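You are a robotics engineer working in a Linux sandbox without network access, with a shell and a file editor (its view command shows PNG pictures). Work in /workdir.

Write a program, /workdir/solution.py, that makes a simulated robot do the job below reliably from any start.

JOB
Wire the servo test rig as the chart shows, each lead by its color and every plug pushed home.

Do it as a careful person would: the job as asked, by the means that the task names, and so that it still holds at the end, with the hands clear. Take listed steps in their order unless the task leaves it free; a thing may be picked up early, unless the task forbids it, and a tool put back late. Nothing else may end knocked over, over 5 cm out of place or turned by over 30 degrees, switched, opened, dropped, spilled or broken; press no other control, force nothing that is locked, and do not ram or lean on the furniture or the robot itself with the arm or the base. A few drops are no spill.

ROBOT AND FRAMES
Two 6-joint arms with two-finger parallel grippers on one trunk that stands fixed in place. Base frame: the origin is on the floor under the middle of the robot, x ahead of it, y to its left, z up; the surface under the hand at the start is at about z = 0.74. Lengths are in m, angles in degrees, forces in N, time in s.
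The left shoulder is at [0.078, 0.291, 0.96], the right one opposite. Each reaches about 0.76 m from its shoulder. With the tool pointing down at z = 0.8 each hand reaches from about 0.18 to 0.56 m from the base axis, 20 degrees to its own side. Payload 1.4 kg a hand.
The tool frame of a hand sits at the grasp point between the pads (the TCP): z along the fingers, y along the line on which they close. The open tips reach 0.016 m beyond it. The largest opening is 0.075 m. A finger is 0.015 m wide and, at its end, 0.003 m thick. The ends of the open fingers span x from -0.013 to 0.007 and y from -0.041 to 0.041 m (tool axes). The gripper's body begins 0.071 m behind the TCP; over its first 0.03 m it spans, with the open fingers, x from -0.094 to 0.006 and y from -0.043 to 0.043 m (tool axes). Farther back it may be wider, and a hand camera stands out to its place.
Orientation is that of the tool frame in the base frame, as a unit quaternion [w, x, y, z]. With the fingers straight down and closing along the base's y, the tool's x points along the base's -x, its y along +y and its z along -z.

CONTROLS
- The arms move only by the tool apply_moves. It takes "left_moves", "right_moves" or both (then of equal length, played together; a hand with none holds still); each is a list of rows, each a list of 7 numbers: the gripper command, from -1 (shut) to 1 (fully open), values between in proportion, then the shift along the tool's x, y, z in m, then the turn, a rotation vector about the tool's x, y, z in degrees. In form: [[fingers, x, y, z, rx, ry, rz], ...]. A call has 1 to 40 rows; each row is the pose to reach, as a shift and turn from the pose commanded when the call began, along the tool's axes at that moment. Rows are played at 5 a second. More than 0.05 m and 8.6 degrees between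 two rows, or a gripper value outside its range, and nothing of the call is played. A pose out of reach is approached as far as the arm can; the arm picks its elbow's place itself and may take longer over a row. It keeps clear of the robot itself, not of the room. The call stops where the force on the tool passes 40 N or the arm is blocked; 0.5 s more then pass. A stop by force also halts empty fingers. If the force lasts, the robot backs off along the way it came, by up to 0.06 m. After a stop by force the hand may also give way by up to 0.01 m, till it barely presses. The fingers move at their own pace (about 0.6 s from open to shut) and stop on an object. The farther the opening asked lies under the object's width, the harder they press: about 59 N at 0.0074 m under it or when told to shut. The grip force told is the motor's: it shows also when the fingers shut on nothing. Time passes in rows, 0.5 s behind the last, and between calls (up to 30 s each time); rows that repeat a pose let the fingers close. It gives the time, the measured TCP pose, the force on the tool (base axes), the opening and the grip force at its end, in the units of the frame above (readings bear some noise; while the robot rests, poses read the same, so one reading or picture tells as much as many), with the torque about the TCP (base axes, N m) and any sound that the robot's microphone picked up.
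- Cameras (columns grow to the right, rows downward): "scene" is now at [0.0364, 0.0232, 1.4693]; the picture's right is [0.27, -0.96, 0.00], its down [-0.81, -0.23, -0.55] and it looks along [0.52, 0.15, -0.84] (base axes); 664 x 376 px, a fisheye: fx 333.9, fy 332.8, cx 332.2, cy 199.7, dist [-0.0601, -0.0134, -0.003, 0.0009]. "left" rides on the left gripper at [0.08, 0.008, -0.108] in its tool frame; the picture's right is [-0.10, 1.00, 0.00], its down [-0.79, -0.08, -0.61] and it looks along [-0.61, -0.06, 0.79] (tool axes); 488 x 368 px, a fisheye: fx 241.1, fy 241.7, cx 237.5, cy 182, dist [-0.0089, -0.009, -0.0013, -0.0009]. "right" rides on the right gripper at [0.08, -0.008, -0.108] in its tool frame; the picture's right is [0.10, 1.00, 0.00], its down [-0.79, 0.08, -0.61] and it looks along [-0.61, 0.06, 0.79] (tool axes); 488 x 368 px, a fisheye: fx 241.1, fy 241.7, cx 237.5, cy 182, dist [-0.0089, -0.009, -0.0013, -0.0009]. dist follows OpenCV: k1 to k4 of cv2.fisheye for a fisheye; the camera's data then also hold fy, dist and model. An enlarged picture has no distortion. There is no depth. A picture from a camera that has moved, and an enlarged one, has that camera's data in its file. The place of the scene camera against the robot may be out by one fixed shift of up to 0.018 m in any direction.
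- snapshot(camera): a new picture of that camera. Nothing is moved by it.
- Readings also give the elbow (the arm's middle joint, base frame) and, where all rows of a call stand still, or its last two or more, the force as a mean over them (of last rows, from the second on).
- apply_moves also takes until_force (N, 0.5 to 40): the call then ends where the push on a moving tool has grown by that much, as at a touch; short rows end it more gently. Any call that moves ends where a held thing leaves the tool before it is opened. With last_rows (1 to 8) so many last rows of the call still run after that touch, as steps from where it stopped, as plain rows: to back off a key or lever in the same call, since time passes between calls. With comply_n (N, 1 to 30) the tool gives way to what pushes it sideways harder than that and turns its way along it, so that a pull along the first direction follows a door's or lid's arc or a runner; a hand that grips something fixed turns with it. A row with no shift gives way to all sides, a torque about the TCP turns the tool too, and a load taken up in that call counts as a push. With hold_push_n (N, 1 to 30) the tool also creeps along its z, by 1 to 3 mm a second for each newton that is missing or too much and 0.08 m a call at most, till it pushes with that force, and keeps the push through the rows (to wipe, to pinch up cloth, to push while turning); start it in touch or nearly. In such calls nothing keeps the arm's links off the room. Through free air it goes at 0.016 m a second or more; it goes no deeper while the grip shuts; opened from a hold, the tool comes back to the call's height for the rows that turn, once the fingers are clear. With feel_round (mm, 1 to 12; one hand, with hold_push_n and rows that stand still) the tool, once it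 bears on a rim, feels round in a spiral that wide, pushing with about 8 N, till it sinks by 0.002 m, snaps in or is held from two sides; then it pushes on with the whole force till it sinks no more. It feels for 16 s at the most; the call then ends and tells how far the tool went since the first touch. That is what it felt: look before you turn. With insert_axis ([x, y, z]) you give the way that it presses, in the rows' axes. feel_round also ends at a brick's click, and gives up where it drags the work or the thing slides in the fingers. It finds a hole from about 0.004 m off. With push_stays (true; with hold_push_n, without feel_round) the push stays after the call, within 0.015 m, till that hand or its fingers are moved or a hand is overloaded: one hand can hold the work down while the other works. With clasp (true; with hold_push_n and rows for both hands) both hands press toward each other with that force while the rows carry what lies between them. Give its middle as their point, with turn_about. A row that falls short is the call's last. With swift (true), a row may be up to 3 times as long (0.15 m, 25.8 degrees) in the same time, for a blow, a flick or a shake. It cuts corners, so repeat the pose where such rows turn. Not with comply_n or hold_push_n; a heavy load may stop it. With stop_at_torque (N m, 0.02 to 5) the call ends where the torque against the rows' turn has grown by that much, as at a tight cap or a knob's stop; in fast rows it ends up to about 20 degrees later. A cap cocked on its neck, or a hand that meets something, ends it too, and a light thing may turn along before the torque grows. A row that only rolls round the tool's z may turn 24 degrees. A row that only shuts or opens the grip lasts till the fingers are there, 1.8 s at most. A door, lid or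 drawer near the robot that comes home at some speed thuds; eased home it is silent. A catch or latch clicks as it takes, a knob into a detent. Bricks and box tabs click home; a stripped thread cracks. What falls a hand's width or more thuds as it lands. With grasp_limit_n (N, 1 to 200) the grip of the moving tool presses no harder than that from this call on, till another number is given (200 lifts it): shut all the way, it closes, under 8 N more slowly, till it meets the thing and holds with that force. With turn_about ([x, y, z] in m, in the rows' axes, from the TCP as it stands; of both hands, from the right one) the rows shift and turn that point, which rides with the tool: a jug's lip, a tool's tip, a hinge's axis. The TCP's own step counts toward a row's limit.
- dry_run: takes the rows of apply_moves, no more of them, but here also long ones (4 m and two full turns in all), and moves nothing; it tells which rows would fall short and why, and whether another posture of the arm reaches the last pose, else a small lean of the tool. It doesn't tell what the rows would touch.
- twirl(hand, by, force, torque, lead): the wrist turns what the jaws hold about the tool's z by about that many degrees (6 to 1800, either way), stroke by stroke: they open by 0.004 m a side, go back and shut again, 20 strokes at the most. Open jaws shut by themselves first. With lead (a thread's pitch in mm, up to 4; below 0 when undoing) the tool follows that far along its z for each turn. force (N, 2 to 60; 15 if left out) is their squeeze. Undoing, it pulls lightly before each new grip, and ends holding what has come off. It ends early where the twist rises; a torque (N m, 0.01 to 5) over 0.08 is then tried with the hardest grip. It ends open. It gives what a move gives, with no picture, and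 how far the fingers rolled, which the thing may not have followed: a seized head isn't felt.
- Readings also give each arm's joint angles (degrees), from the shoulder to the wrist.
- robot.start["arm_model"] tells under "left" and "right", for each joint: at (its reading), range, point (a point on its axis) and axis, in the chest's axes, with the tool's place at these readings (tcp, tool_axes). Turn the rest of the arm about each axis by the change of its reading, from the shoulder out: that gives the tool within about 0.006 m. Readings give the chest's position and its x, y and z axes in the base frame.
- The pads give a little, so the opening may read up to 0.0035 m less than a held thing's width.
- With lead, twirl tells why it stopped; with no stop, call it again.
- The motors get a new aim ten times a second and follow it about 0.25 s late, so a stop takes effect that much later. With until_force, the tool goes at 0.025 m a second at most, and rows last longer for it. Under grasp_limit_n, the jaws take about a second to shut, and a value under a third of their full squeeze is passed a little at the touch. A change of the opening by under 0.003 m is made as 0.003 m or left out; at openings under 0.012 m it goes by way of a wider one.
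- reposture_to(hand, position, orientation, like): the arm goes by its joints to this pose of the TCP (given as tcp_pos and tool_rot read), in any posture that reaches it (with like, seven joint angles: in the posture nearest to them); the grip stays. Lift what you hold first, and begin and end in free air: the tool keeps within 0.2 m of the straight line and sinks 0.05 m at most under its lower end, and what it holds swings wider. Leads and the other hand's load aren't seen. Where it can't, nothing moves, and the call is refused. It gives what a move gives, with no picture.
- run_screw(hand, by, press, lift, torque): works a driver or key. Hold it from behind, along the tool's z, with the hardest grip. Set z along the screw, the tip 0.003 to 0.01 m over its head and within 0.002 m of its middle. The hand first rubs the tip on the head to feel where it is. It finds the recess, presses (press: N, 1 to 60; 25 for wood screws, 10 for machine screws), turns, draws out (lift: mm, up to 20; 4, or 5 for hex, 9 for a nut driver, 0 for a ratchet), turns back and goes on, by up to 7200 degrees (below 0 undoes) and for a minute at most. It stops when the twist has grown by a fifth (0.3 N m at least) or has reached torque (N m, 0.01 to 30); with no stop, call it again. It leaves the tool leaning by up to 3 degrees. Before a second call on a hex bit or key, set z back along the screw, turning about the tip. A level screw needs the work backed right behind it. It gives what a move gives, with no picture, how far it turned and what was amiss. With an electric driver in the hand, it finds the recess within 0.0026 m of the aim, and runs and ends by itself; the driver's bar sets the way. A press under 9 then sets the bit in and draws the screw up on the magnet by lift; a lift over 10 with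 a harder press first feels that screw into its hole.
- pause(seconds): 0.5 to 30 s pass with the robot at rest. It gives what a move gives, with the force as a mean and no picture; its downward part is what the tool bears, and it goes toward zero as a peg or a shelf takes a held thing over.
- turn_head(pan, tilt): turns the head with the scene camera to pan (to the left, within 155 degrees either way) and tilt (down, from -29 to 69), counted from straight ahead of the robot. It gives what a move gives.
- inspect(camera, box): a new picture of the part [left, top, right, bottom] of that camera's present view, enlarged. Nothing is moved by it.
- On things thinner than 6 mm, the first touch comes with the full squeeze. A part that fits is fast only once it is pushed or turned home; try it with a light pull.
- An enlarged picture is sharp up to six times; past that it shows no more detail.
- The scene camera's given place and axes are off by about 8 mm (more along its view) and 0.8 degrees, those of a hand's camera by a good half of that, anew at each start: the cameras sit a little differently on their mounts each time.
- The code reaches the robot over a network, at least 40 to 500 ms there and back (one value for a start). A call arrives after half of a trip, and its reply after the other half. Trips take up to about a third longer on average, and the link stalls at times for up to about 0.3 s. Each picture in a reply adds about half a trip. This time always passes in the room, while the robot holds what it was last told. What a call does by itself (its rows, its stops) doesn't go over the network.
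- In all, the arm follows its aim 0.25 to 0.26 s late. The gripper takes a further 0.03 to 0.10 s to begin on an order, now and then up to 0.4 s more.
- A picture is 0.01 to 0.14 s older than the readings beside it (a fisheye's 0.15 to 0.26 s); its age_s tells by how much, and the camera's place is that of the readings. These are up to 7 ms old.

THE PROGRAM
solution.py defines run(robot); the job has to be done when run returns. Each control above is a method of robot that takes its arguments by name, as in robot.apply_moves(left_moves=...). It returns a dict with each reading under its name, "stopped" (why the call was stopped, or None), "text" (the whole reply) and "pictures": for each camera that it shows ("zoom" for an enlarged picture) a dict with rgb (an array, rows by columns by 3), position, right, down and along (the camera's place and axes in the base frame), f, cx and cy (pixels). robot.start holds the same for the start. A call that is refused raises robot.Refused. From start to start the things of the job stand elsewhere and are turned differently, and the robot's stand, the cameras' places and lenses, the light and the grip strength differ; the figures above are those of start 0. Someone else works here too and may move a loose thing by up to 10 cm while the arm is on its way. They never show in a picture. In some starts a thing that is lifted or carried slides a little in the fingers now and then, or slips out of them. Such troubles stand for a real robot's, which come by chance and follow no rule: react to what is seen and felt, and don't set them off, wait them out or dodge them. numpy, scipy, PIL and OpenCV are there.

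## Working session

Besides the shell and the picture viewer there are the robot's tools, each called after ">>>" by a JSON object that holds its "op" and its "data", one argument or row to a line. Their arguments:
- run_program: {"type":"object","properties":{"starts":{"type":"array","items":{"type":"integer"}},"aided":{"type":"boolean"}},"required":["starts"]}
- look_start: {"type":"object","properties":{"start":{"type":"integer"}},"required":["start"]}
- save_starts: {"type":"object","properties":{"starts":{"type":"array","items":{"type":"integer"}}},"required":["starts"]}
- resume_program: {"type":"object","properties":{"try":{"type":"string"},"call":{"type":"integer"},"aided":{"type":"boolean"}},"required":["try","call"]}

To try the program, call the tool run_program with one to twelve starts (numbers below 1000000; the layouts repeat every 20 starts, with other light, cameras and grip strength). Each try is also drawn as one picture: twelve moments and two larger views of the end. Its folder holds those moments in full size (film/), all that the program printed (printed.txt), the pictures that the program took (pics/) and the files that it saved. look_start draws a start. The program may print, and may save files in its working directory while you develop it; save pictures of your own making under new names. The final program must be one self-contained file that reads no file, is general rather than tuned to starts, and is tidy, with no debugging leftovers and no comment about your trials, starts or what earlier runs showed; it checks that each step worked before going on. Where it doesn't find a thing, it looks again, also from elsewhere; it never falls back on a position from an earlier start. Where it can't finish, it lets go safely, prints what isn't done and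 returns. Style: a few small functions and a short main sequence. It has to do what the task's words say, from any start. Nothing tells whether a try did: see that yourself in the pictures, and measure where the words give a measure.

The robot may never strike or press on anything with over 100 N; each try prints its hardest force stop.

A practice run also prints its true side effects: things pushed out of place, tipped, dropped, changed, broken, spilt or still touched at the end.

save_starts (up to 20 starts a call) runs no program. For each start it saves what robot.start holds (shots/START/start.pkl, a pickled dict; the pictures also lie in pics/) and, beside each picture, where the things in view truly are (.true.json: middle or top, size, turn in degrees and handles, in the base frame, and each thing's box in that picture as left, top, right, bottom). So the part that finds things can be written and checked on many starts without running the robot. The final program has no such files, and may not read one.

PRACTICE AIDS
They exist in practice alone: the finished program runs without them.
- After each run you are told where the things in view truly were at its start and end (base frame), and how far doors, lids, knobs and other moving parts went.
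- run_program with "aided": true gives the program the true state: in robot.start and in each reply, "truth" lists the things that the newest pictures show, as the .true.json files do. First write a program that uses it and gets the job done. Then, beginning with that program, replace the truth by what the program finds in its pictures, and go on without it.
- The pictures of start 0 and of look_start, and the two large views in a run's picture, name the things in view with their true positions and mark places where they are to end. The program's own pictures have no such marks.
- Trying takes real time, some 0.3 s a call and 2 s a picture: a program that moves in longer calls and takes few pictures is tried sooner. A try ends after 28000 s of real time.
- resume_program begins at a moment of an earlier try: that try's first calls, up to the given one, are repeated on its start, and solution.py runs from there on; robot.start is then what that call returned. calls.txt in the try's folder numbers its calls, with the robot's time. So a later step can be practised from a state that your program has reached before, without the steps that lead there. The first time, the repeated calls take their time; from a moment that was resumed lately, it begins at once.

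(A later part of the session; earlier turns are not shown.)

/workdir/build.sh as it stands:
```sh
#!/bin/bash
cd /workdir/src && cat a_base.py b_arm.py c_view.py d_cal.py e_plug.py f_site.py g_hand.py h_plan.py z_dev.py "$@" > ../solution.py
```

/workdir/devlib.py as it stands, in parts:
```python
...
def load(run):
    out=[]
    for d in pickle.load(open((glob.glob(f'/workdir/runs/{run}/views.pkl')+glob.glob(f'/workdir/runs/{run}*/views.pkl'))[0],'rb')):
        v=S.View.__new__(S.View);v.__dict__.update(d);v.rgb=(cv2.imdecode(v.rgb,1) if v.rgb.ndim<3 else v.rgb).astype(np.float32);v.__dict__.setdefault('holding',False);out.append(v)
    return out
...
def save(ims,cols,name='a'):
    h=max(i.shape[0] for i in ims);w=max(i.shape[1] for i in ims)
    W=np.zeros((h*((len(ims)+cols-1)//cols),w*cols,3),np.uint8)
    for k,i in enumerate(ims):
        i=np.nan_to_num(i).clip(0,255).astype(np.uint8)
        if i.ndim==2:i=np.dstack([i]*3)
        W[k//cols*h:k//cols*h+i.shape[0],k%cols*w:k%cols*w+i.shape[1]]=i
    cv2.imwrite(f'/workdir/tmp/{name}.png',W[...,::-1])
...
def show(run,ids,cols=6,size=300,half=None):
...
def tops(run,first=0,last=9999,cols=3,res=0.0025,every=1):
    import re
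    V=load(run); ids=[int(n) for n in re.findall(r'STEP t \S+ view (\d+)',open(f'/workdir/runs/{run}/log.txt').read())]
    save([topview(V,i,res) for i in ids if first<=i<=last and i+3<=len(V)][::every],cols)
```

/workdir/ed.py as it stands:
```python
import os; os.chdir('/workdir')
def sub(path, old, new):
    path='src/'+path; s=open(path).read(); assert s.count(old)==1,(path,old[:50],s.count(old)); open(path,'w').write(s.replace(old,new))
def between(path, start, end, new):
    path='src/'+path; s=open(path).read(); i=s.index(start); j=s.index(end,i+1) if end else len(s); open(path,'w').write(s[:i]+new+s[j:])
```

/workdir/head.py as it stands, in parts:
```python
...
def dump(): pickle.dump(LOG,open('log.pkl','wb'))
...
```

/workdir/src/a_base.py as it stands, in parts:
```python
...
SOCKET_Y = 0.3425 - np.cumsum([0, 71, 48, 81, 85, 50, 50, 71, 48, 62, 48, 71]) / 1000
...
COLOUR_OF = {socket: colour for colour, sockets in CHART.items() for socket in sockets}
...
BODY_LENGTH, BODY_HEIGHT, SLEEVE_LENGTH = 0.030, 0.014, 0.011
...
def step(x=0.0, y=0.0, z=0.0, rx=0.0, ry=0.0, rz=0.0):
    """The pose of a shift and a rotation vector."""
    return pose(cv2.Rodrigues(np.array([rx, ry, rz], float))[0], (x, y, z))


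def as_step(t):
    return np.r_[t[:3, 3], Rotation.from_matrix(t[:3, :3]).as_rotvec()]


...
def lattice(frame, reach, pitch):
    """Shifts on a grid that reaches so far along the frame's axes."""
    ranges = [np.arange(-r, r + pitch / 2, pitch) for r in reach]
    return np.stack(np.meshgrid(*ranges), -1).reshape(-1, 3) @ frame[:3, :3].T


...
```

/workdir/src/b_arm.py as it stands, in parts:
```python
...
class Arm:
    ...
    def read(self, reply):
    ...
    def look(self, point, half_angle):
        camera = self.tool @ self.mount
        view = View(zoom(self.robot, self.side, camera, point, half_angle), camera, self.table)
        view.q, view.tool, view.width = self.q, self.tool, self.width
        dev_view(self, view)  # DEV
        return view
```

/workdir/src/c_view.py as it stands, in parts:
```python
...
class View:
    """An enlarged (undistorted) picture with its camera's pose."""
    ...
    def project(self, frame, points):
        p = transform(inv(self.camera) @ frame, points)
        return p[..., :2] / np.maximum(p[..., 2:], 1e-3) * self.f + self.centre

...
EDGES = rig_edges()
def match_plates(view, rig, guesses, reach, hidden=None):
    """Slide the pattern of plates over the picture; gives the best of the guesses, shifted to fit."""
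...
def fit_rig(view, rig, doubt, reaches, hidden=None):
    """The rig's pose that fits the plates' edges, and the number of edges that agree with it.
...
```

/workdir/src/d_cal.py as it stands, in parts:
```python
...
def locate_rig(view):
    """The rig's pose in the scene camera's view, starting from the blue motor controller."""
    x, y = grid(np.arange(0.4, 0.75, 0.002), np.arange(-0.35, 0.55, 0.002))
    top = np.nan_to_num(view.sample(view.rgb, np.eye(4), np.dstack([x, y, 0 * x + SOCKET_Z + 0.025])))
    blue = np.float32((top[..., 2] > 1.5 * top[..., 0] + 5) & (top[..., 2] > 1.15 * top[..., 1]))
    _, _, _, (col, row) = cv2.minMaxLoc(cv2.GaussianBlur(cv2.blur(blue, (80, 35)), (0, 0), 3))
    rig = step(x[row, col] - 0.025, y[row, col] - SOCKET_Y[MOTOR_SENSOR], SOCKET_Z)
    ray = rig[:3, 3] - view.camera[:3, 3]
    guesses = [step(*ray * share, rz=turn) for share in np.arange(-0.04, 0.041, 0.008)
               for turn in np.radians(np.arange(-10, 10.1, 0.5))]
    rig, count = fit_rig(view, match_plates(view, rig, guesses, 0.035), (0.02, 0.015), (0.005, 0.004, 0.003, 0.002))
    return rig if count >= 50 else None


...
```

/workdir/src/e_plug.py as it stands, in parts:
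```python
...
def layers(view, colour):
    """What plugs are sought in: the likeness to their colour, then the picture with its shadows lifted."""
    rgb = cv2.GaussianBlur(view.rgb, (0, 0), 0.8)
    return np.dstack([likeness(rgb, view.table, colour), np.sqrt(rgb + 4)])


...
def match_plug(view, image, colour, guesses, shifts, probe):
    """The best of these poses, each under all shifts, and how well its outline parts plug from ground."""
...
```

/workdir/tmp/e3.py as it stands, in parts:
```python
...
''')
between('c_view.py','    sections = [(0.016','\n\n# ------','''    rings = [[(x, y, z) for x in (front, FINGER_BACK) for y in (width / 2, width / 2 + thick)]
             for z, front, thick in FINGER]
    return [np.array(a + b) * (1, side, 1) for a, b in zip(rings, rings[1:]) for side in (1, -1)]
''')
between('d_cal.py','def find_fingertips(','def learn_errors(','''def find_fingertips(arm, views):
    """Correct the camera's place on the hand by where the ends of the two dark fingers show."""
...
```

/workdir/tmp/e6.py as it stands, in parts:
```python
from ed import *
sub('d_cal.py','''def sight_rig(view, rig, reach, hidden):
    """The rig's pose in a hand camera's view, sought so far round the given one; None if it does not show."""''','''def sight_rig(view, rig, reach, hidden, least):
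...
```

View /workdir/tmp/a.png

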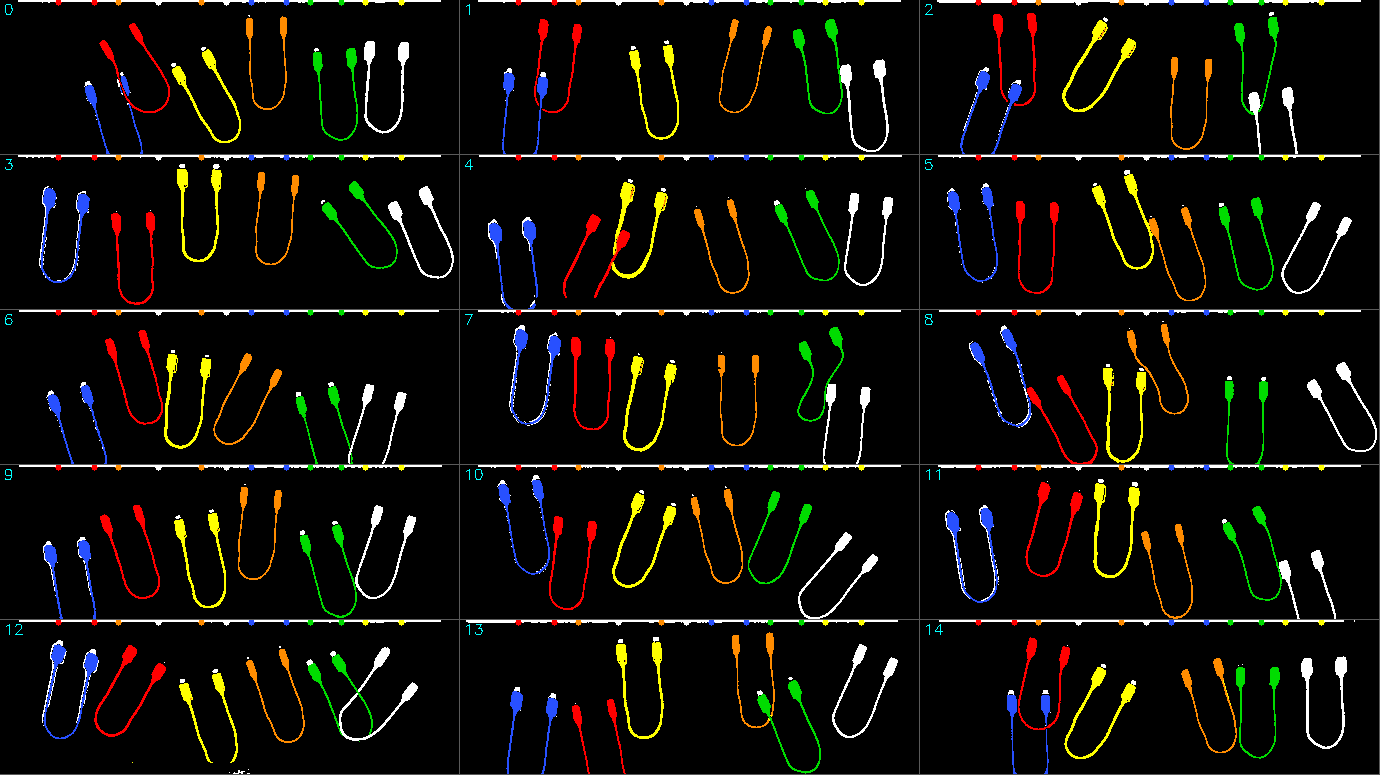

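```bash
cd /workdir && tac runs/022_start14/log.txt | awk '/RESULT right green/{exit} {print}' | tac | grep -v "find0\|seats" | cut -c1-150 | sed 's/  */ /g' | head -48; cat > tmp/s.py <<'E'
from devlib import *
V=load('022_start14'); n=len(V); print(n)
show('022_start14',list(range(n-32,n-14)),cols=6,size=260)
E
./py tmp/s.py
```

```text
 chosen #64 white score 0.98 share 0.00 [ 464.78 -385.26 746.62] [ 1.47 -2.78] 2.0
 pick miss 0 [ 7.96 -0.39 7.64 -0.06 -2.91 0.39]
 pick miss 1 [ 0.6 -0.24 1.28 -0.12 -0.14 0.53]
 width 0.0156
 hold #67 white score 0.50 share 0.20 [395.55 22.74 800.86] [ 0.13 21.25] 22.4
 hold #68 white score 0.50 share 0.20 [419.24 20.12 799.87] [-0.14 27.11] 20.9
 hold [1.34 0. 0.65 0. 0.5 0. ] 0.0156
 rig fit 69 52 55 med 0.037 bias 0.16 [ 0.84 0.77 0.06 -0.04 -1.3 -0.4 ]
 rig fit 70 60 61 med 0.061 bias 0.18 [ 2.15 -0.48 -0.76 -0.22 0.24 0.59]
 line [ 0.09 0.07 0.29 -0.48 0.26 0.07] hit [-0.07 9.36]
 swung to [-0.05 -0.07 9.36]
 rig fit 71 11 11 med 0.118 bias 0.01 [ 1.91 0.56 -2.77 -0.01 -0. -0.01]
 tip [-1.1 0.42 12.4 ]
 FELT right white [-1.1 0.42 12.4 ]
 line [ 0.08 0.04 0.18 -0.45 -0.05 -0.09] hit [-1.21 1.01]
 line [ 0.1 0.26 -0.06 -0.27 0.19 0.15] hit [-0.57 2. ]
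 line [ 0.05 0.19 -0.44 0.5 0.24 0.14] hit [0.28 0.28]
 rig fit 72 7 7 med 0.011 bias 0.08 [ 0.38 0.7 -2.94 0.28 0. -0.06]
 tip [-5.6 -4.28 0.55]
 line [-0.14 0.23 -0.35 0.05 -0.22 0. ] hit [0.87 1.39]
 line [ 0.18 0.09 -0.19 0.27 0.11 -0.05] hit [-1.74 -0.06]
 line [-0.09 -0.16 0.45 -0.22 -0.21 -0.16] hit [0.32 0.72]
 rig fit 73 6 7 med 0.031 bias 0.06 [-0.96 -0.62 0.05 0.02 0. -0.01]
 tip [-3.34 -2.3 -1.47]
 swung to [0.01 0.21 0.18]
 pressed 26 [ 0.91 0.83 -0.03] 
 rig fit 74 7 12 med 0.088 bias 0.08 [-0.22 -0.21 -1. -1.75 -0. 0.05]
 tip [1.14 1. 1.42]
 RESULT right white 5 26 False aim [0.21 0.18] end [-6.86 1. 1.42]
 hold #75 white score 0.30 share -0.00 [397.72 20.74 799.1 ] [-0.11 20.2 ] 21.7
 hold #76 white score 0.30 share -0.00 [424.36 22.91 801.67] [ 0.26 25.61] 20.7
 hold [ 0.35 -0.08 0.85 0. 1.24 0. ] 0.0156
 rig fit 77 23 33 med 0.145 bias 0.18 [ 1.82 0.53 -0.12 -0.17 -0.16 -0.73]
 rig fit 78 50 52 med 0.062 bias 0.17 [-0.75 -0.51 0.05 0.58 1.35 0.43]
 line [-0.03 0.01 -0.01 -0.11 -0.03 -0.17] hit [0.25 8.05]
 swung to [-0.06 0.25 8.05]
 rig fit 79 7 11 med 0.077 bias 0.03 [ 4.4 -1.46 -3.7 -0.37 -0.01 0.02]
 tip [ 0.09 6.25 13.73]
 FELT right white [ 0.09 6.25 13.73]
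 line [ 0.02 0.06 -0.15 0.18 0.05 0.04] hit [-0.06 0.21]
 rig fit 80 6 10 med 0.072 bias 0.07 [ 0.53 0.59 0.47 0.02 -0. -0.03]
 tip [-5.69 -4.43 -2.74]
 swung to [-0. -0.26 0.01]
 pressed 26 [-0.26 -0.57 -0.15] 
 rig fit 81 6 10 med 0.094 bias 0.05 [ 0.22 -0.84 -0.14 0.01 0. -0.03]
 tip [-0.49 0.27 -0.02]
 RESULT right white 5 26 False aim [-0.26 0.01] end [-8.49 0.27 -0.02]
 hold #82 white score -0.10 share -0.10 [399.56 18.24 798.61] [-0.17 20.33] 21.2
96
```

View /workdir/tmp/a.png

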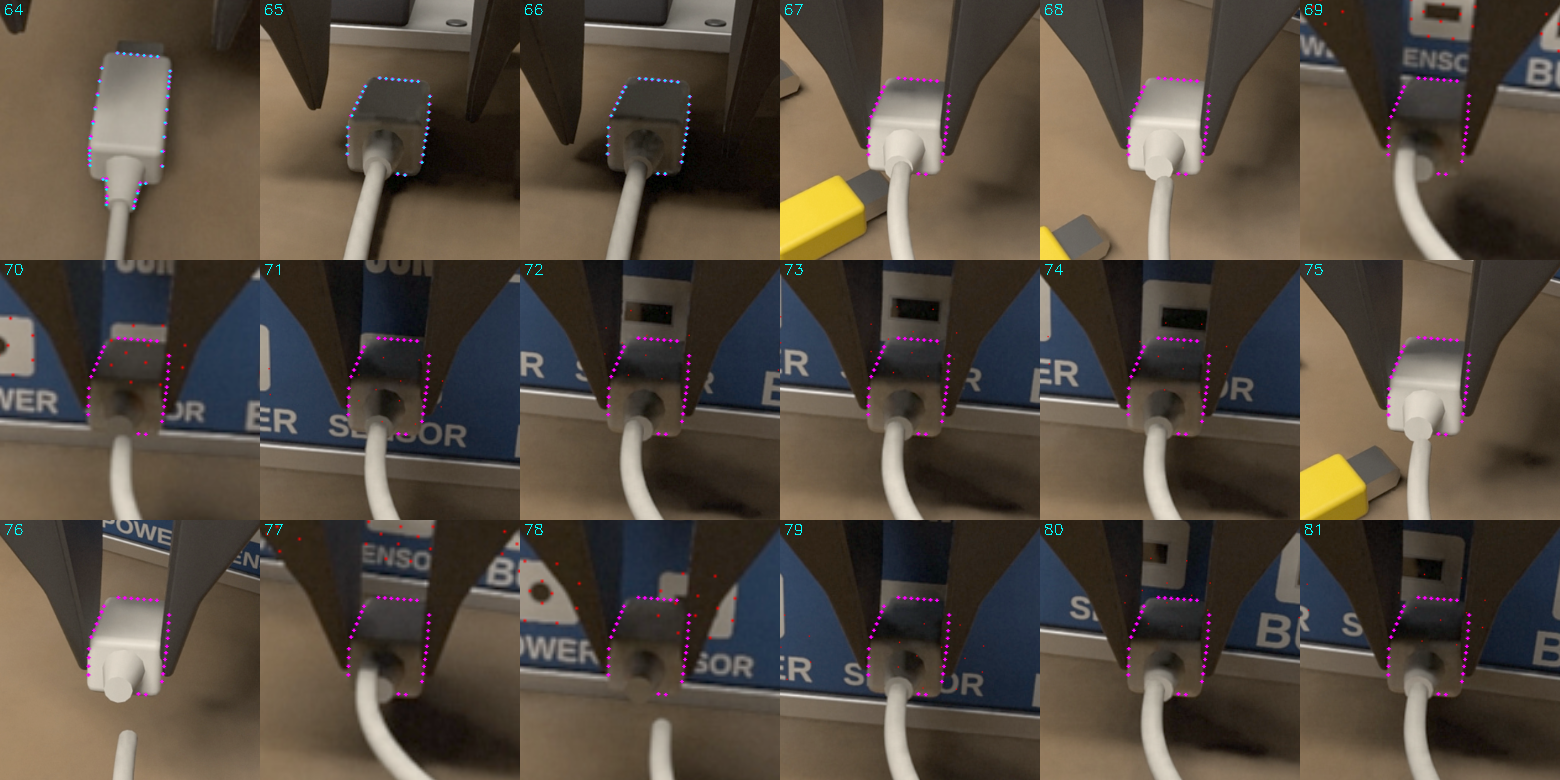

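```bash
cd /workdir && cat > tmp/s.py <<'E'
from devlib import *
V=load('022_start14'); ims=[]
for i in (70,71,72,78):
    v=V[i]; im=np.ascontiguousarray((255*(v.rgb/255)**0.6).astype(np.uint8))
    for uv in v.project(v.seen,EDGES[0]): cv2.circle(im,tuple(int(t) for t in uv.clip(-99,9999)),2,(255,0,0),-1)
    ims.append(cv2.resize(im[::-1,::-1],(400,400)))
save(ims,4)
E
./py tmp/s.py; for r in 022_start14 022_start0 022_start5 021_start8 021_start9 021_start10 021_start11 021_start12 021_start13; do awk -v r=$r '$4=="inspect" && p=="apply_moves"{d=$2-t; s+=d;n++} {t=$2;p=$4} END{print r, s/n}' runs/$r/calls.txt; done; ls runs/022_start14/pics | tail -3; cat runs/022_start14/pics/$(ls runs/022_start14/pics | grep json | tail -1) | tr -d '\n ' | cut -c1-600
```

```text
022_start14 0.0623377
022_start0 0.121818
022_start5 0.106
021_start8 0.120856
021_start9 0.193443
021_start10 0.179565
021_start11 0.0636905
021_start12 0.306173
021_start13 0.242932
266_zoom.png
269_zoom.json
269_zoom.png
{"position":[0.3698,-0.0165,0.8362],"right":[-0.13,0.983,-0.1301],"down":[0.4203,0.1735,0.8907],"along":[0.898,0.0611,-0.4357],"f":536.4,"cx":233.8,"cy":248.0,"age_s":0.209}
```

View /workdir/tmp/a.png

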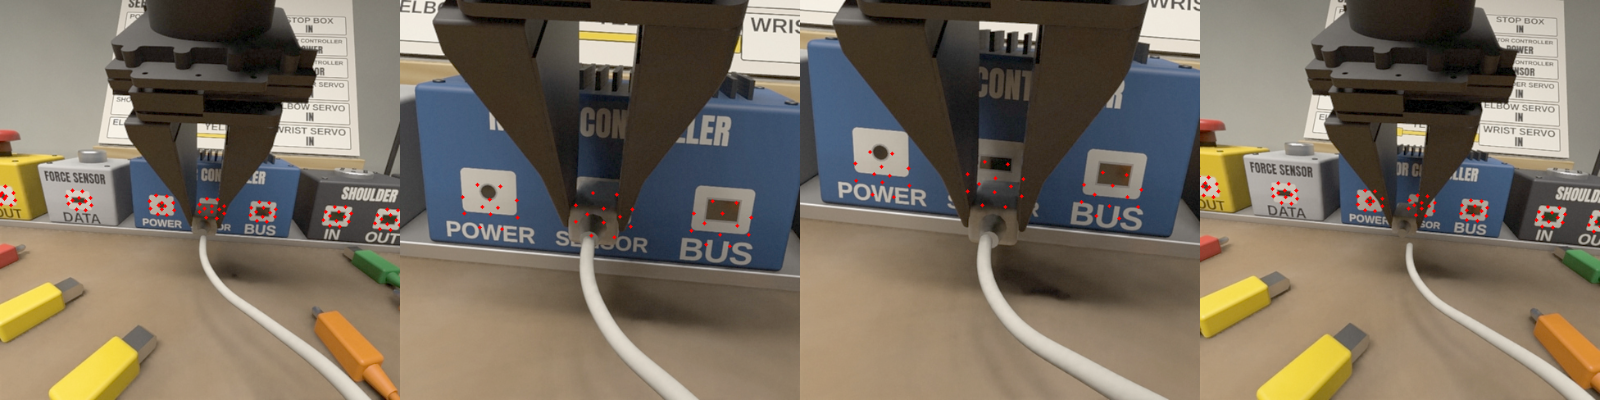

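```bash
cd /workdir
cat > tmp/s.py <<'E'
from devlib import *
import re
for k in (8,9,10,11,12,13):
    V=load(f'021_start{k}'); ids=[int(n) for n in re.findall(r'STEP t \S+ view (\d+)',open(f'runs/021_start{k}/log.txt').read())]
    for i in ([i for i in ids if i+3<=len(V)][-1:]+{8:[169,229],9:[153]}.get(k,[])):
        out=[]; rig=V[i].rig
        for s in range(12):
            c=COLOUR_OF[s]; home=rig@step(-BODY_LENGTH/2,SOCKET_Y[s])
            g,sc=max((match_plug(v,layers(v,c),c,[home],lattice(rig,(0.008,0.004,0),0.0005),0.001) for v in V[i:i+3]),key=lambda t:t[1])
            d=(inv(home)@g)[:2,3]*1000; out.append('%.1f,%.1f(%.2f)'%(*d,sc) if sc>0.4 else '-')
        print(k,i,' '.join(out))
E
./py tmp/s.py
```

```text
8 251 -1.0,0.5(0.83) -1.0,-1.0(0.86) -1.5,-1.0(0.82) -1.0,0.0(0.70) -1.5,0.0(0.86) -1.5,-0.0(0.71) 0.0,0.5(0.84) -0.5,-0.5(0.84) -0.5,0.0(0.86) -0.5,0.0(0.84) 0.0,-0.5(0.68) 0.0,0.0(0.68)
8 169 -0.5,0.0(0.84) -1.0,-1.0(0.87) -1.5,-1.0(0.82) -1.0,-0.5(0.71) -1.5,0.0(0.85) -1.5,-0.0(0.71) - -5.0,0.5(0.77) -0.5,0.0(0.87) -0.5,0.0(0.84) - -
8 229 -1.0,0.5(0.83) -1.0,-1.0(0.85) -1.5,-1.0(0.83) -1.0,0.0(0.70) -1.5,0.0(0.86) -1.5,-0.0(0.71) 0.0,0.5(0.84) -0.5,-0.5(0.84) -0.5,0.0(0.86) -0.5,0.0(0.85) - -5.0,0.5(0.61)
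9 250 -1.0,0.0(0.83) -0.5,0.0(0.90) -1.5,-1.0(0.82) -0.5,0.0(0.69) -1.5,0.0(0.87) -1.5,0.0(0.67) 0.0,-0.5(0.86) -0.5,-0.0(0.83) -0.5,-0.0(0.82) -1.0,0.0(0.78) 0.0,-1.0(0.68) 0.0,-1.0(0.64)
9 153 -0.5,-0.0(0.83) -0.5,0.0(0.90) -1.5,-1.0(0.83) - -1.5,0.0(0.86) - -1.5,0.0(0.86) -0.5,-0.0(0.84) -0.5,-0.0(0.83) -1.0,0.0(0.78) - -
10 335 -0.5,0.5(0.67) - -1.0,-0.0(0.85) -1.0,0.0(0.70) -1.5,-1.5(0.81) -1.5,0.0(0.69) -1.0,-1.0(0.80) -0.5,-0.5(0.84) -7.5,0.5(0.78) -1.5,0.0(0.84) - 0.5,0.0(0.60)
11 258 -1.5,0.0(0.82) -1.5,0.0(0.91) -2.0,-0.5(0.83) -2.0,-0.0(0.69) -2.0,-0.5(0.83) -2.5,0.0(0.66) -1.0,0.0(0.83) -0.5,-0.0(0.85) -1.0,0.5(0.81) -1.0,0.0(0.76) - -
12 243 -1.0,0.5(0.84) -0.5,0.0(0.89) -0.5,0.0(0.84) -2.0,-4.0(0.46) -1.0,0.0(0.88) - - - -1.0,0.0(0.84) -1.0,0.5(0.73) - -6.0,-1.0(0.62)
13 258 - - - -1.5,4.0(0.40) -1.0,3.0(0.79) -5.5,1.0(0.67) -0.5,-0.5(0.77) -0.5,-1.5(0.77) -0.5,-1.5(0.78) -1.5,-0.5(0.79) 0.0,-3.0(0.56) 0.0,-2.0(0.55)
```

```bash
cd /workdir && tail -8 runs/021_start13/log.txt | cut -c1-150; grep -E "rig fit [0-9] |rig fit 10 |learnt" runs/021_start13/log.txt | head -14 | cut -c1-170; cat > tmp/s.py <<'E'
from devlib import *
V=load('021_start13'); ims=[]
for i in (0,258,259,260):
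    v=V[i]; im=np.ascontiguousarray((255*(v.rgb/255)**0.7).astype(np.uint8))
    if i:
        for uv in v.project(v.rig,EDGES[0]): cv2.circle(im,tuple(int(t) for t in uv.clip(-99,9999)),1,(255,0,255),-1)
    ims.append(im if i else cv2.resize(im,(700,497)))
save(ims,2)
E
./py tmp/s.py
```

```text
STEP t 1485.0 view 258 wired [0, 1, 2, 3, 4, 5, 6, 7, 8, 9, 10, 11]
   red seats [0.21 0.33] []
   orange seats [0.35 0.93] []
   white seats [0.6  0.74] []
   blue seats [0.97 0.93] []
   green seats [0.94 0.94] []
   yellow seats [0.72 0.68] []
END t 1485.0
   rig fit 0 76 106 med 0.319 bias -0.08 [-3.2   2.99  4.66 -2.21 -0.23 -1.66]
   rig fit 1 38 43 med 0.061 bias 0.06 [-15.22   1.65   5.85   1.05  -2.4    3.42]
   rig fit 2 30 36 med 0.085 bias 0.06 [ 2.6   0.7  -1.61  0.17 -0.52  0.17]
   rig fit 3 45 47 med 0.088 bias 0.09 [ 0.99 -0.22 -2.15 -0.42 -0.58  0.01]
   rig fit 4 67 71 med 0.073 bias 0.08 [ 1.87  0.16 -2.32 -0.49  0.03 -0.16]
   rig fit 5 60 62 med 0.081 bias 0.10 [ 0.72 -0.21 -1.19 -0.09 -0.01  0.26]
   rig fit 6 22 26 med 0.137 bias 0.08 [-7.28  0.07  1.98 -0.64 -1.7  -1.99]
   rig fit 7 40 51 med 0.113 bias 0.11 [-3.7  -0.73  2.46 -0.48 -0.05 -0.47]
   learnt [508.96  -1.35 776.  ] 0.3480555868113131 [ 0.2  0.   0.1  2.6  0.5 -1.3  1.1 -0.4 -0.1  2.3  1.8 -1.7] 
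   rig fit 8 38 40 med 0.083 bias 0.06 [ 2.04  0.05 -1.21  0.01  0.2  -0.95]
   learnt [509.46  -0.83 776.  ] 0.48317888304676615 [ 0.1  0.   0.1  2.6  0.5 -1.2  1.8 -0.2 -0.1  2.1  2.9 -1.9] 
   rig fit 9 78 82 med 0.078 bias 0.08 [-2.09  0.68  0.91 -0.15 -0.09 -0.43]
   learnt [507.13  -4.24 776.  ] 0.11775836188924334 [ 0.6 -0.   0.2  2.6  0.5 -1.2  1.3 -0.7  0.5  2.3  2.8 -2.1] 
   rig fit 10 65 68 med 0.053 bias 0.09 [ 1.55  0.71 -1.2  -0.48  0.12 -0.59]
```

View /workdir/tmp/a.png

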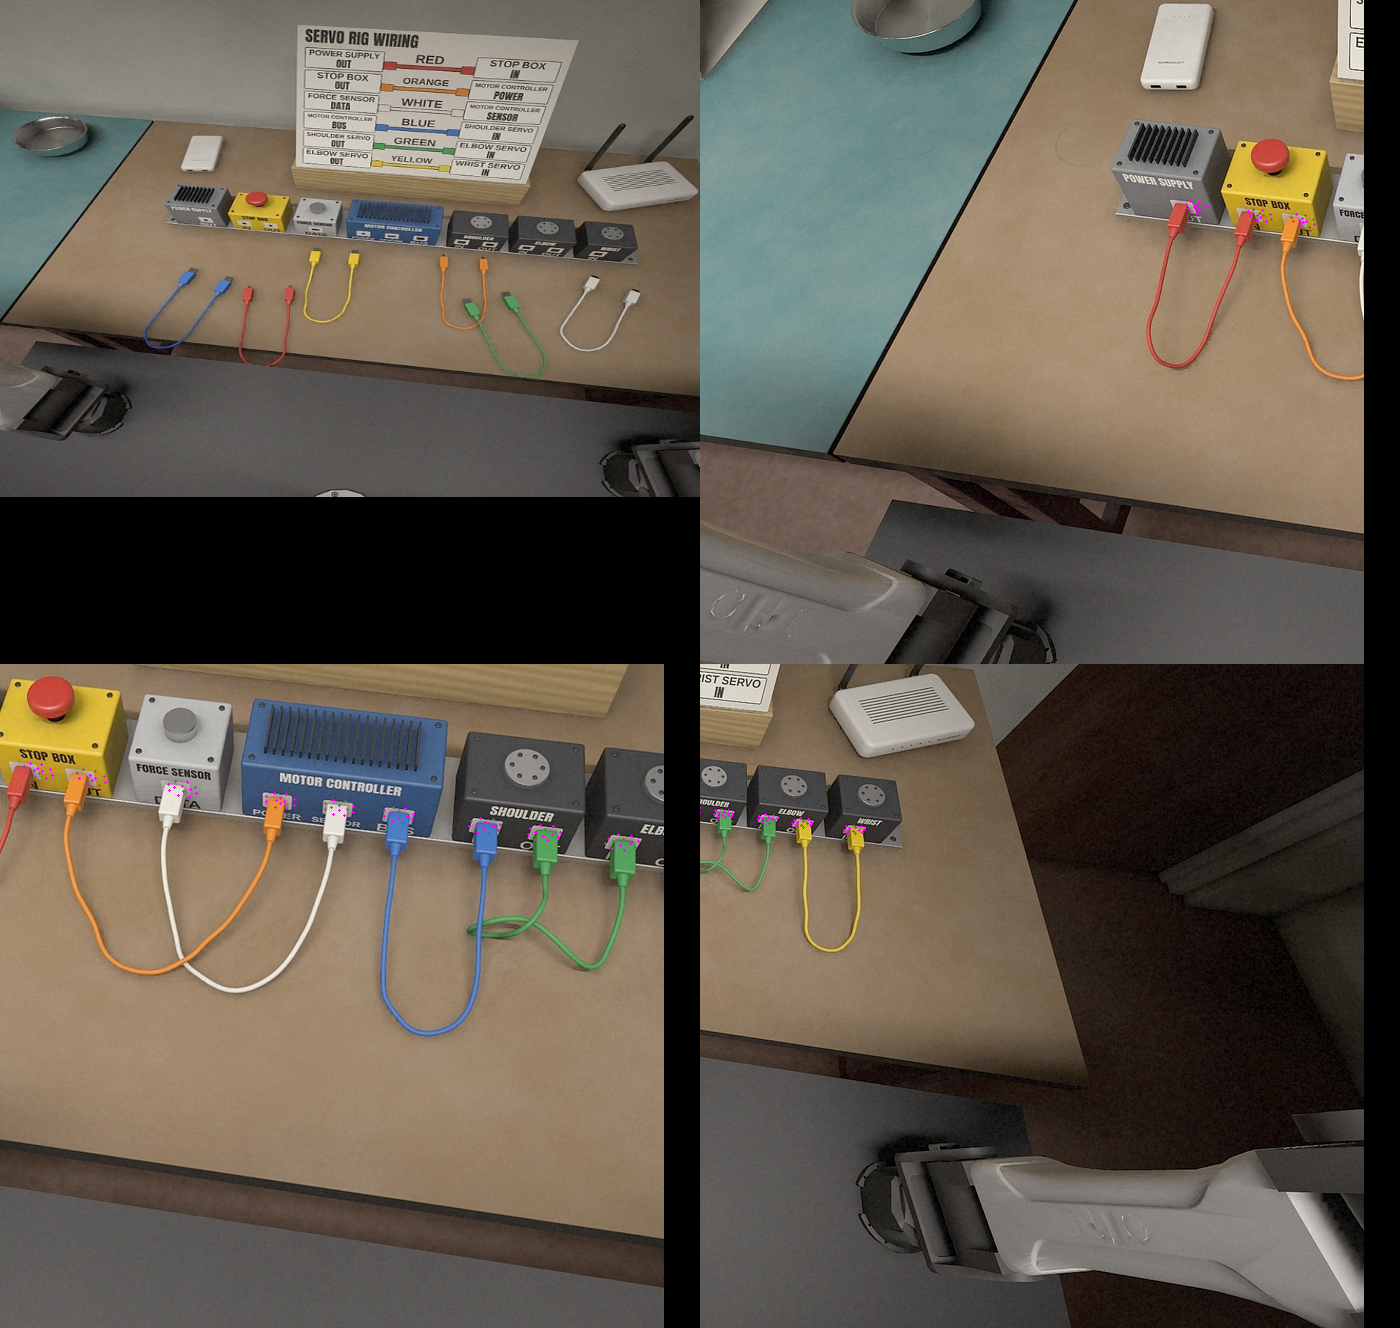

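```bash
cd /workdir && cat > tmp/s.py <<'E'
from devlib import *
import glob,pickle
views=[]
for f in sorted(glob.glob('runs/0[12][0-9]_start*/views.pkl')):
    r=f.split('/')[1]
    if r<'018': continue
    v=load(r)[0]; v.name=r; views.append(v)
pickle.dump([v.__dict__ for v in views],open('tmp/first.pkl','wb'))
S.dev_print=lambda *a:print(*a,end=' ')
for v in views:
    print(v.name,end=' '); r=S.locate_rig(v); print(r[:3,3]*1000, as_step(r)[3:]*57.3)
E
./py tmp/s.py | sed 's/  */ /g'
```

```text
018_start0 rig fit 0 118 144 med 0.221 bias 0.13 [-4.69 0.56 6.81 0.26 -0.19 0.18] [529.4 43.61 782.49] [ 0.27 -0.19 0.68]
018_start1 rig fit 0 126 144 med 0.209 bias 0.01 [ 0.1 0.2 0.01 -0.25 0.56 -0.04] [515.28 4.78 760.08] [-0.26 0.56 0.46]
018_start2 rig fit 0 119 144 med 0.247 bias 0.20 [ 1.47 0.35 -2.05 -0.09 0.92 -0.07] [520.48 45.72 768.94] [-0.09 0.92 -0.07]
018_start3 rig fit 0 125 144 med 0.245 bias 0.01 [ 2.14 -0.15 -3.24 0.68 0.07 0.6 ] [529.6 146.15 759.53] [ 0.68 0.06 -0.9 ]
018_start4 rig fit 0 112 144 med 0.276 bias 0.23 [-4.53 -0.79 7.75 -0.34 -0.14 -0.05] [472.21 204.62 780.17] [-0.34 -0.14 0.45]
018_start5 rig fit 0 124 144 med 0.249 bias 0.01 [ 0.91 -0.44 -1.08 0.26 0.46 0.31] [507.98 51.4 775.66] [0.26 0.46 0.31]
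020_start0 rig fit 0 113 144 med 0.222 bias 0.14 [-4.68 0.56 6.79 0.28 0.07 0.18] [529.4 43.61 782.47] [0.28 0.08 0.68]
020_start1 rig fit 0 126 144 med 0.192 bias 0.05 [ 0.18 0.18 0.07 -0.23 0.14 -0.05] [515.36 4.76 760.14] [-0.23 0.14 0.45]
020_start2 rig fit 0 119 144 med 0.239 bias 0.20 [ 1.33 0.34 -1.73 -0.04 0.49 -0.09] [520.36 45.72 769.3 ] [-0.04 0.49 -0.09]
020_start3 rig fit 0 119 144 med 0.251 bias 0.05 [ 2.25 -0.19 -3.19 0.66 -0.11 0.59] [529.72 146.11 759.54] [ 0.66 -0.12 -0.91]
020_start4 rig fit 0 117 144 med 0.244 bias 0.22 [-4.47 -0.71 7.77 -0.35 -0.02 -0.06] [472.29 204.7 780.17] [-0.35 -0.02 0.44]
020_start5 rig fit 0 121 144 med 0.237 bias 0.06 [ 0.98 -0.43 -1.23 0.23 0.12 0.33] [508.04 51.42 775.49] [0.23 0.12 0.33]
020_start6 rig fit 0 123 144 med 0.209 bias -0.03 [-4.96 0.35 6.97 -0.45 0.21 -0.54] [516.46 84.75 780.95] [-0.45 0.21 -0.54]
020_start7 rig fit 0 120 144 med 0.272 bias -0.05 [-2.54 0.41 3.11 -0.18 -0.42 -0.36] [525.16 148.55 770.23] [-0.18 -0.42 0.14]
021_start10 rig fit 0 124 144 med 0.198 bias 0.03 [ 1.31 0.69 -1.73 -0.33 0.04 -0.4 ] [530.14 42.15 769.19] [-0.33 0.04 0.6 ]
021_start11 rig fit 0 108 144 med 0.333 bias 0.24 [-0.08 -0.07 0.45 -0.38 -0.2 -0.13] [515.26 180.51 775.9 ] [-0.38 -0.2 -0.13]
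021_start12 rig fit 0 120 144 med 0.213 bias 0.13 [-8.38 0.76 13.8 0.11 0.36 0.24] [456.04 159.05 786.65] [0.11 0.36 0.24]
021_start13 rig fit 0 78 106 med 0.331 bias -0.05 [-3.59 3.03 5.24 -2.07 -0.2 -1.56] [536.26 8.51 778.85] [-2.07 -0.19 -2.06]
021_start8 rig fit 0 125 144 med 0.225 bias -0.01 [ 2.65 0.44 -3.68 0.3 0.86 0.16] [524.35 154.5 768.04] [ 0.3 0.85 -0.34]
021_start9 rig fit 0 120 144 med 0.242 bias 0.13 [ 0.55 0.55 -0.81 -0.43 0.35 -0.03] [504.14 150.49 769.07] [-0.43 0.35 -0.53]
022_start0 rig fit 0 125 144 med 0.259 bias 0.18 [-4.8 0.62 6.98 0.25 -0.22 0.17] [529.29 43.66 782.65] [ 0.25 -0.22 0.67]
022_start14 rig fit 0 127 144 med 0.157 bias 0.05 [ 1.6 -0.51 -2.34 0.06 0.72 0.25] [508.95 -2.63 768.7 ] [ 0.06 0.72 -0.75]
022_start5 rig fit 0 124 144 med 0.230 bias 0.07 [ 0.98 -0.42 -1.1 0.25 -0.18 0.32] [508.04 51.43 775.63] [ 0.25 -0.18 0.32]
```

```bash
cd /workdir && cat > tmp/e.py <<'E'
from ed import *
between('c_view.py','''    ray = rig[:3, 3] - view.camera[:3, 3]''',None,'''    for shares, turns in ((np.arange(-0.08, 0.081, 0.008), np.arange(-10, 10.1, 0.5)),
                          (np.arange(-0.03, 0.031, 0.003), np.arange(-2, 2.1, 0.25))):
        ray = inv(rig)[:3, :3] @ (rig[:3, 3] - view.camera[:3, 3])
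        guesses = [step(*ray * share, rz=turn) for share in shares for turn in np.radians(turns)]
        rig = match_plates(view, rig, guesses, 0.035)
        rig, count = fit_rig(view, rig, (0.02, 0.015), (0.005, 0.004, 0.003, 0.002))
    return rig, count
''')
sub('c_view.py','''    """The rig's pose in the scene camera's view, starting from the blue motor controller."""''','''    """The rig's pose in the scene camera's view, starting from the blue motor controller; and how many edges agree."""''')
E
./py tmp/e.py && ./build.sh && cat > tmp/s.py <<'E'
from devlib import *
import time
for d in pickle.load(open('tmp/first.pkl','rb')):
    v=S.View.__new__(S.View); v.__dict__.update(d)
    if v.name<'02': continue
    t=time.time(); r,c=S.locate_rig(v); print(v.name,c,r[:3,3]*1000, as_step(r)[3:]*57.3,round(time.time()-t,1))
E
./py tmp/s.py | sed 's/  */ /g'
```

```text
018_start0 rig fit 0 118 144 med 0.221 bias 0.13 [-4.69 0.56 6.81 0.26 -0.19 0.18] [529.4 43.61 782.49] [ 0.27 -0.19 0.68]
018_start1 rig fit 0 126 144 med 0.209 bias 0.01 [ 0.1 0.2 0.01 -0.25 0.56 -0.04] [515.28 4.78 760.08] [-0.26 0.56 0.46]
018_start2 rig fit 0 119 144 med 0.247 bias 0.20 [ 1.47 0.35 -2.05 -0.09 0.92 -0.07] [520.48 45.72 768.94] [-0.09 0.92 -0.07]
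018_start3 rig fit 0 125 144 med 0.245 bias 0.01 [ 2.14 -0.15 -3.24 0.68 0.07 0.6 ] [529.6 146.15 759.53] [ 0.68 0.06 -0.9 ]
018_start4 rig fit 0 112 144 med 0.276 bias 0.23 [-4.53 -0.79 7.75 -0.34 -0.14 -0.05] [472.21 204.62 780.17] [-0.34 -0.14 0.45]
018_start5 rig fit 0 124 144 med 0.249 bias 0.01 [ 0.91 -0.44 -1.08 0.26 0.46 0.31] [507.98 51.4 775.66] [0.26 0.46 0.31]
020_start0 rig fit 0 113 144 med 0.222 bias 0.14 [-4.68 0.56 6.79 0.28 0.07 0.18] [529.4 43.61 782.47] [0.28 0.08 0.68]
020_start1 rig fit 0 126 144 med 0.192 bias 0.05 [ 0.18 0.18 0.07 -0.23 0.14 -0.05] [515.36 4.76 760.14] [-0.23 0.14 0.45]
020_start2 rig fit 0 119 144 med 0.239 bias 0.20 [ 1.33 0.34 -1.73 -0.04 0.49 -0.09] [520.36 45.72 769.3 ] [-0.04 0.49 -0.09]
020_start3 rig fit 0 119 144 med 0.251 bias 0.05 [ 2.25 -0.19 -3.19 0.66 -0.11 0.59] [529.72 146.11 759.54] [ 0.66 -0.12 -0.91]
020_start4 rig fit 0 117 144 med 0.244 bias 0.22 [-4.47 -0.71 7.77 -0.35 -0.02 -0.06] [472.29 204.7 780.17] [-0.35 -0.02 0.44]
020_start5 rig fit 0 121 144 med 0.237 bias 0.06 [ 0.98 -0.43 -1.23 0.23 0.12 0.33] [508.04 51.42 775.49] [0.23 0.12 0.33]
020_start6 rig fit 0 123 144 med 0.209 bias -0.03 [-4.96 0.35 6.97 -0.45 0.21 -0.54] [516.46 84.75 780.95] [-0.45 0.21 -0.54]
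020_start7 rig fit 0 120 144 med 0.272 bias -0.05 [-2.54 0.41 3.11 -0.18 -0.42 -0.36] [525.16 148.55 770.23] [-0.18 -0.42 0.14]
021_start10 rig fit 0 124 144 med 0.198 bias 0.03 [ 1.31 0.69 -1.73 -0.33 0.04 -0.4 ] [530.14 42.15 769.19] [-0.33 0.04 0.6 ]
021_start11 rig fit 0 108 144 med 0.333 bias 0.24 [-0.08 -0.07 0.45 -0.38 -0.2 -0.13] [515.26 180.51 775.9 ] [-0.38 -0.2 -0.13]
021_start12 rig fit 0 120 144 med 0.213 bias 0.13 [-8.38 0.76 13.8 0.11 0.36 0.24] [456.04 159.05 786.65] [0.11 0.36 0.24]
021_start13 rig fit 0 78 106 med 0.331 bias -0.05 [-3.59 3.03 5.24 -2.07 -0.2 -1.56] [536.26 8.51 778.85] [-2.07 -0.19 -2.06]
021_start8 rig fit 0 125 144 med 0.225 bias -0.01 [ 2.65 0.44 -3.68 0.3 0.86 0.16] [524.35 154.5 768.04] [ 0.3 0.85 -0.34]
021_start9 rig fit 0 120 144 med 0.242 bias 0.13 [ 0.55 0.55 -0.81 -0.43 0.35 -0.03] [504.14 150.49 769.07] [-0.43 0.35 -0.53]
022_start0 rig fit 0 125 144 med 0.259 bias 0.18 [-4.8 0.62 6.98 0.25 -0.22 0.17] [529.29 43.66 782.65] [ 0.25 -0.22 0.67]
022_start14 rig fit 0 127 144 med 0.157 bias 0.05 [ 1.6 -0.51 -2.34 0.06 0.72 0.25] [508.95 -2.63 768.7 ] [ 0.06 0.72 -0.75]
022_start5 rig fit 0 124 144 med 0.230 bias 0.07 [ 0.98 -0.42 -1.1 0.25 -0.18 0.32] [508.04 51.43 775.63] [ 0.25 -0.18 0.32]Traceback (most recent call last):
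  File "/workdir/tmp/e.py", line 2, in <module>
    between('c_view.py','''    ray = rig[:3, 3] - view.camera[:3, 3]''',None,'''    for shares, turns in ((np.arange(-0.08, 0.081, 0.008), np.arange(-10, 10.1, 0.5)),
    ~~~~~~~^^^^^^^^^^^^^^^^^^^^^^^^^^^^^^^^^^^^^^^^^^^^^^^^^^^^^^^^^^^^^^^^^^^^^^^^^^^^^^^^^^^^^^^^^^^^^^^^^^^^^^^^^^^^^^^^^^^^^^^^^^^^^^^^^^^^^^^^^^^^^^^^^^^^^^^^^^^
                              (np.arange(-0.03, 0.031, 0.003), np.arange(-2, 2.1, 0.25))):
                              ^^^^^^^^^^^^^^^^^^^^^^^^^^^^^^^^^^^^^^^^^^^^^^^^^^^^^^^^^^^^
    ...<4 lines>...
        return rig, count
        ^^^^^^^^^^^^^^^^^
    ''')
    ^^^^
  File "/workdir/ed.py", line 5, in between
    path='src/'+path; s=open(path).read(); i=s.index(start); j=s.index(end,i+1) if end else len(s); open(path,'w').write(s[:i]+new+s[j:])
                                             ~~~~~~~^^^^^^^
ValueError: substring not found
```

```bash
cd /workdir && grep -n "^def " src/c_view.py src/d_cal.py | cut -c1-60; python3 - <<'E'
s=open('tmp/e.py').read()
s=s.replace("between('c_view.py'","between('d_cal.py'").replace("''',None,'''","''','\\n\\n# ------','''").replace("sub('c_view.py'","sub('d_cal.py'")
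open('tmp/e.py','w').write(s)
E
./py tmp/e.py; ./build.sh; cat > tmp/s.py <<'E'
from devlib import *
import time
for d in pickle.load(open('tmp/first.pkl','rb')):
    v=S.View.__new__(S.View); v.__dict__.update(d)
    if v.name<'02': continue
    t=time.time(); r,c=S.locate_rig(v); print(v.name[4:],c,(r[:3,3]*1000).round(), round(time.time()-t,1),end='; ')
E
./py tmp/s.py | sed 's/  */ /g'; sed -n '/^def locate_rig/,/^def find_fing/p' src/d_cal.py
```

```text
src/c_view.py:5:def camera_pose(picture):
src/c_view.py:37:def zoom(robot, name, camera, point, half_a
src/c_view.py:48:def table_colour(views, rig):
src/c_view.py:54:def finger_solids(width):
src/c_view.py:63:def rig_edges():
src/c_view.py:79:def match_plates(view, rig, guesses, reach,
src/c_view.py:104:def find_edges(view, rig, reach, hidden):
src/c_view.py:124:def fit_rig(view, rig, doubt, reaches, hid
src/d_cal.py:3:def sight_rig(view, rig, reach, hidden, least
src/d_cal.py:13:def locate_rig(view):
src/d_cal.py:29:def find_fingertips(arm, views):
src/d_cal.py:52:def learn_errors(arms, sightings, rig):
src/d_cal.py:75:def calibrate(arms, rig):
Still running in the background as job /tmp/bash_jobs.1000/a3a022a35db8 (pid 5968).
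```

```bash
sleep 120; cat /tmp/bash_jobs.1000/a3a022a35db8/stdout | tail -n +13; cat /tmp/bash_jobs.1000/a3a022a35db8/stderr; nproc; ps aux --sort=-%cpu | head -3 | cut -c1-150
```

```text
src/d_cal.py:75:def calibrate(arms, rig):
start0 120 [529. 44. 782.] 29.9; start1 131 [515. 5. 760.] 31.7; start2 121 [520. 46. 769.] 32.2; start3 121 [530. 146. 759.] 35.9; start4 119 [472. 205. 780.] 39.5; start5 126 [508. 51. 776.] 41.5; start6 126 [516. 85. 781.] 36.2; start7 122 [525. 149. 770.] 35.4; start10 123 [530. 42. 769.] 36.0; start11 117 [515. 181. 776.] 35.8; start12 125 [456. 159. 787.] 37.8; start13 127 [526. 10. 793.] 41.4; start8 125 [524. 154. 768.] 36.1; start9 116 [504. 150. 769.] 38.7; start0 122 [529. 44. 783.] 37.4; start14 127 [509. -3. 769.] 38.5; start5 128 [508. 51. 775.] 47.3; def locate_rig(view):
    """The rig's pose in the scene camera's view, starting from the blue motor controller; and how many edges agree."""
    x, y = grid(np.arange(0.4, 0.75, 0.002), np.arange(-0.35, 0.55, 0.002))
    top = np.nan_to_num(view.sample(view.rgb, np.eye(4), np.dstack([x, y, 0 * x + SOCKET_Z + 0.025])))
    blue = np.float32((top[..., 2] > 1.5 * top[..., 0] + 5) & (top[..., 2] > 1.15 * top[..., 1]))
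    _, _, _, (col, row) = cv2.minMaxLoc(cv2.GaussianBlur(cv2.blur(blue, (80, 35)), (0, 0), 3))
    rig = step(x[row, col] - 0.025, y[row, col] - SOCKET_Y[MOTOR_SENSOR], SOCKET_Z)
    for shares, turns in ((np.arange(-0.08, 0.081, 0.008), np.arange(-10, 10.1, 0.5)),
                          (np.arange(-0.03, 0.031, 0.003), np.arange(-2, 2.1, 0.25))):
        ray = inv(rig)[:3, :3] @ (rig[:3, 3] - view.camera[:3, 3])
        guesses = [step(*ray * share, rz=turn) for share in shares for turn in np.radians(turns)]
        rig = match_plates(view, rig, guesses, 0.035)
        rig, count = fit_rig(view, rig, (0.02, 0.015), (0.005, 0.004, 0.003, 0.002))
    return rig, count


# ---------------------------------------------------------------- calibration

def find_fingertips(arm, views):
2
USER       PID %CPU %MEM    VSZ   RSS TTY      STAT START   TIME COMMAND
root         1  0.3  0.2  62384 11824 ?        S<Ll 00:00   1:15 /process_api --firecracker-init --addr 0.0.0.0:2024 --max-ws-buffer-size 32768 --bloc
```

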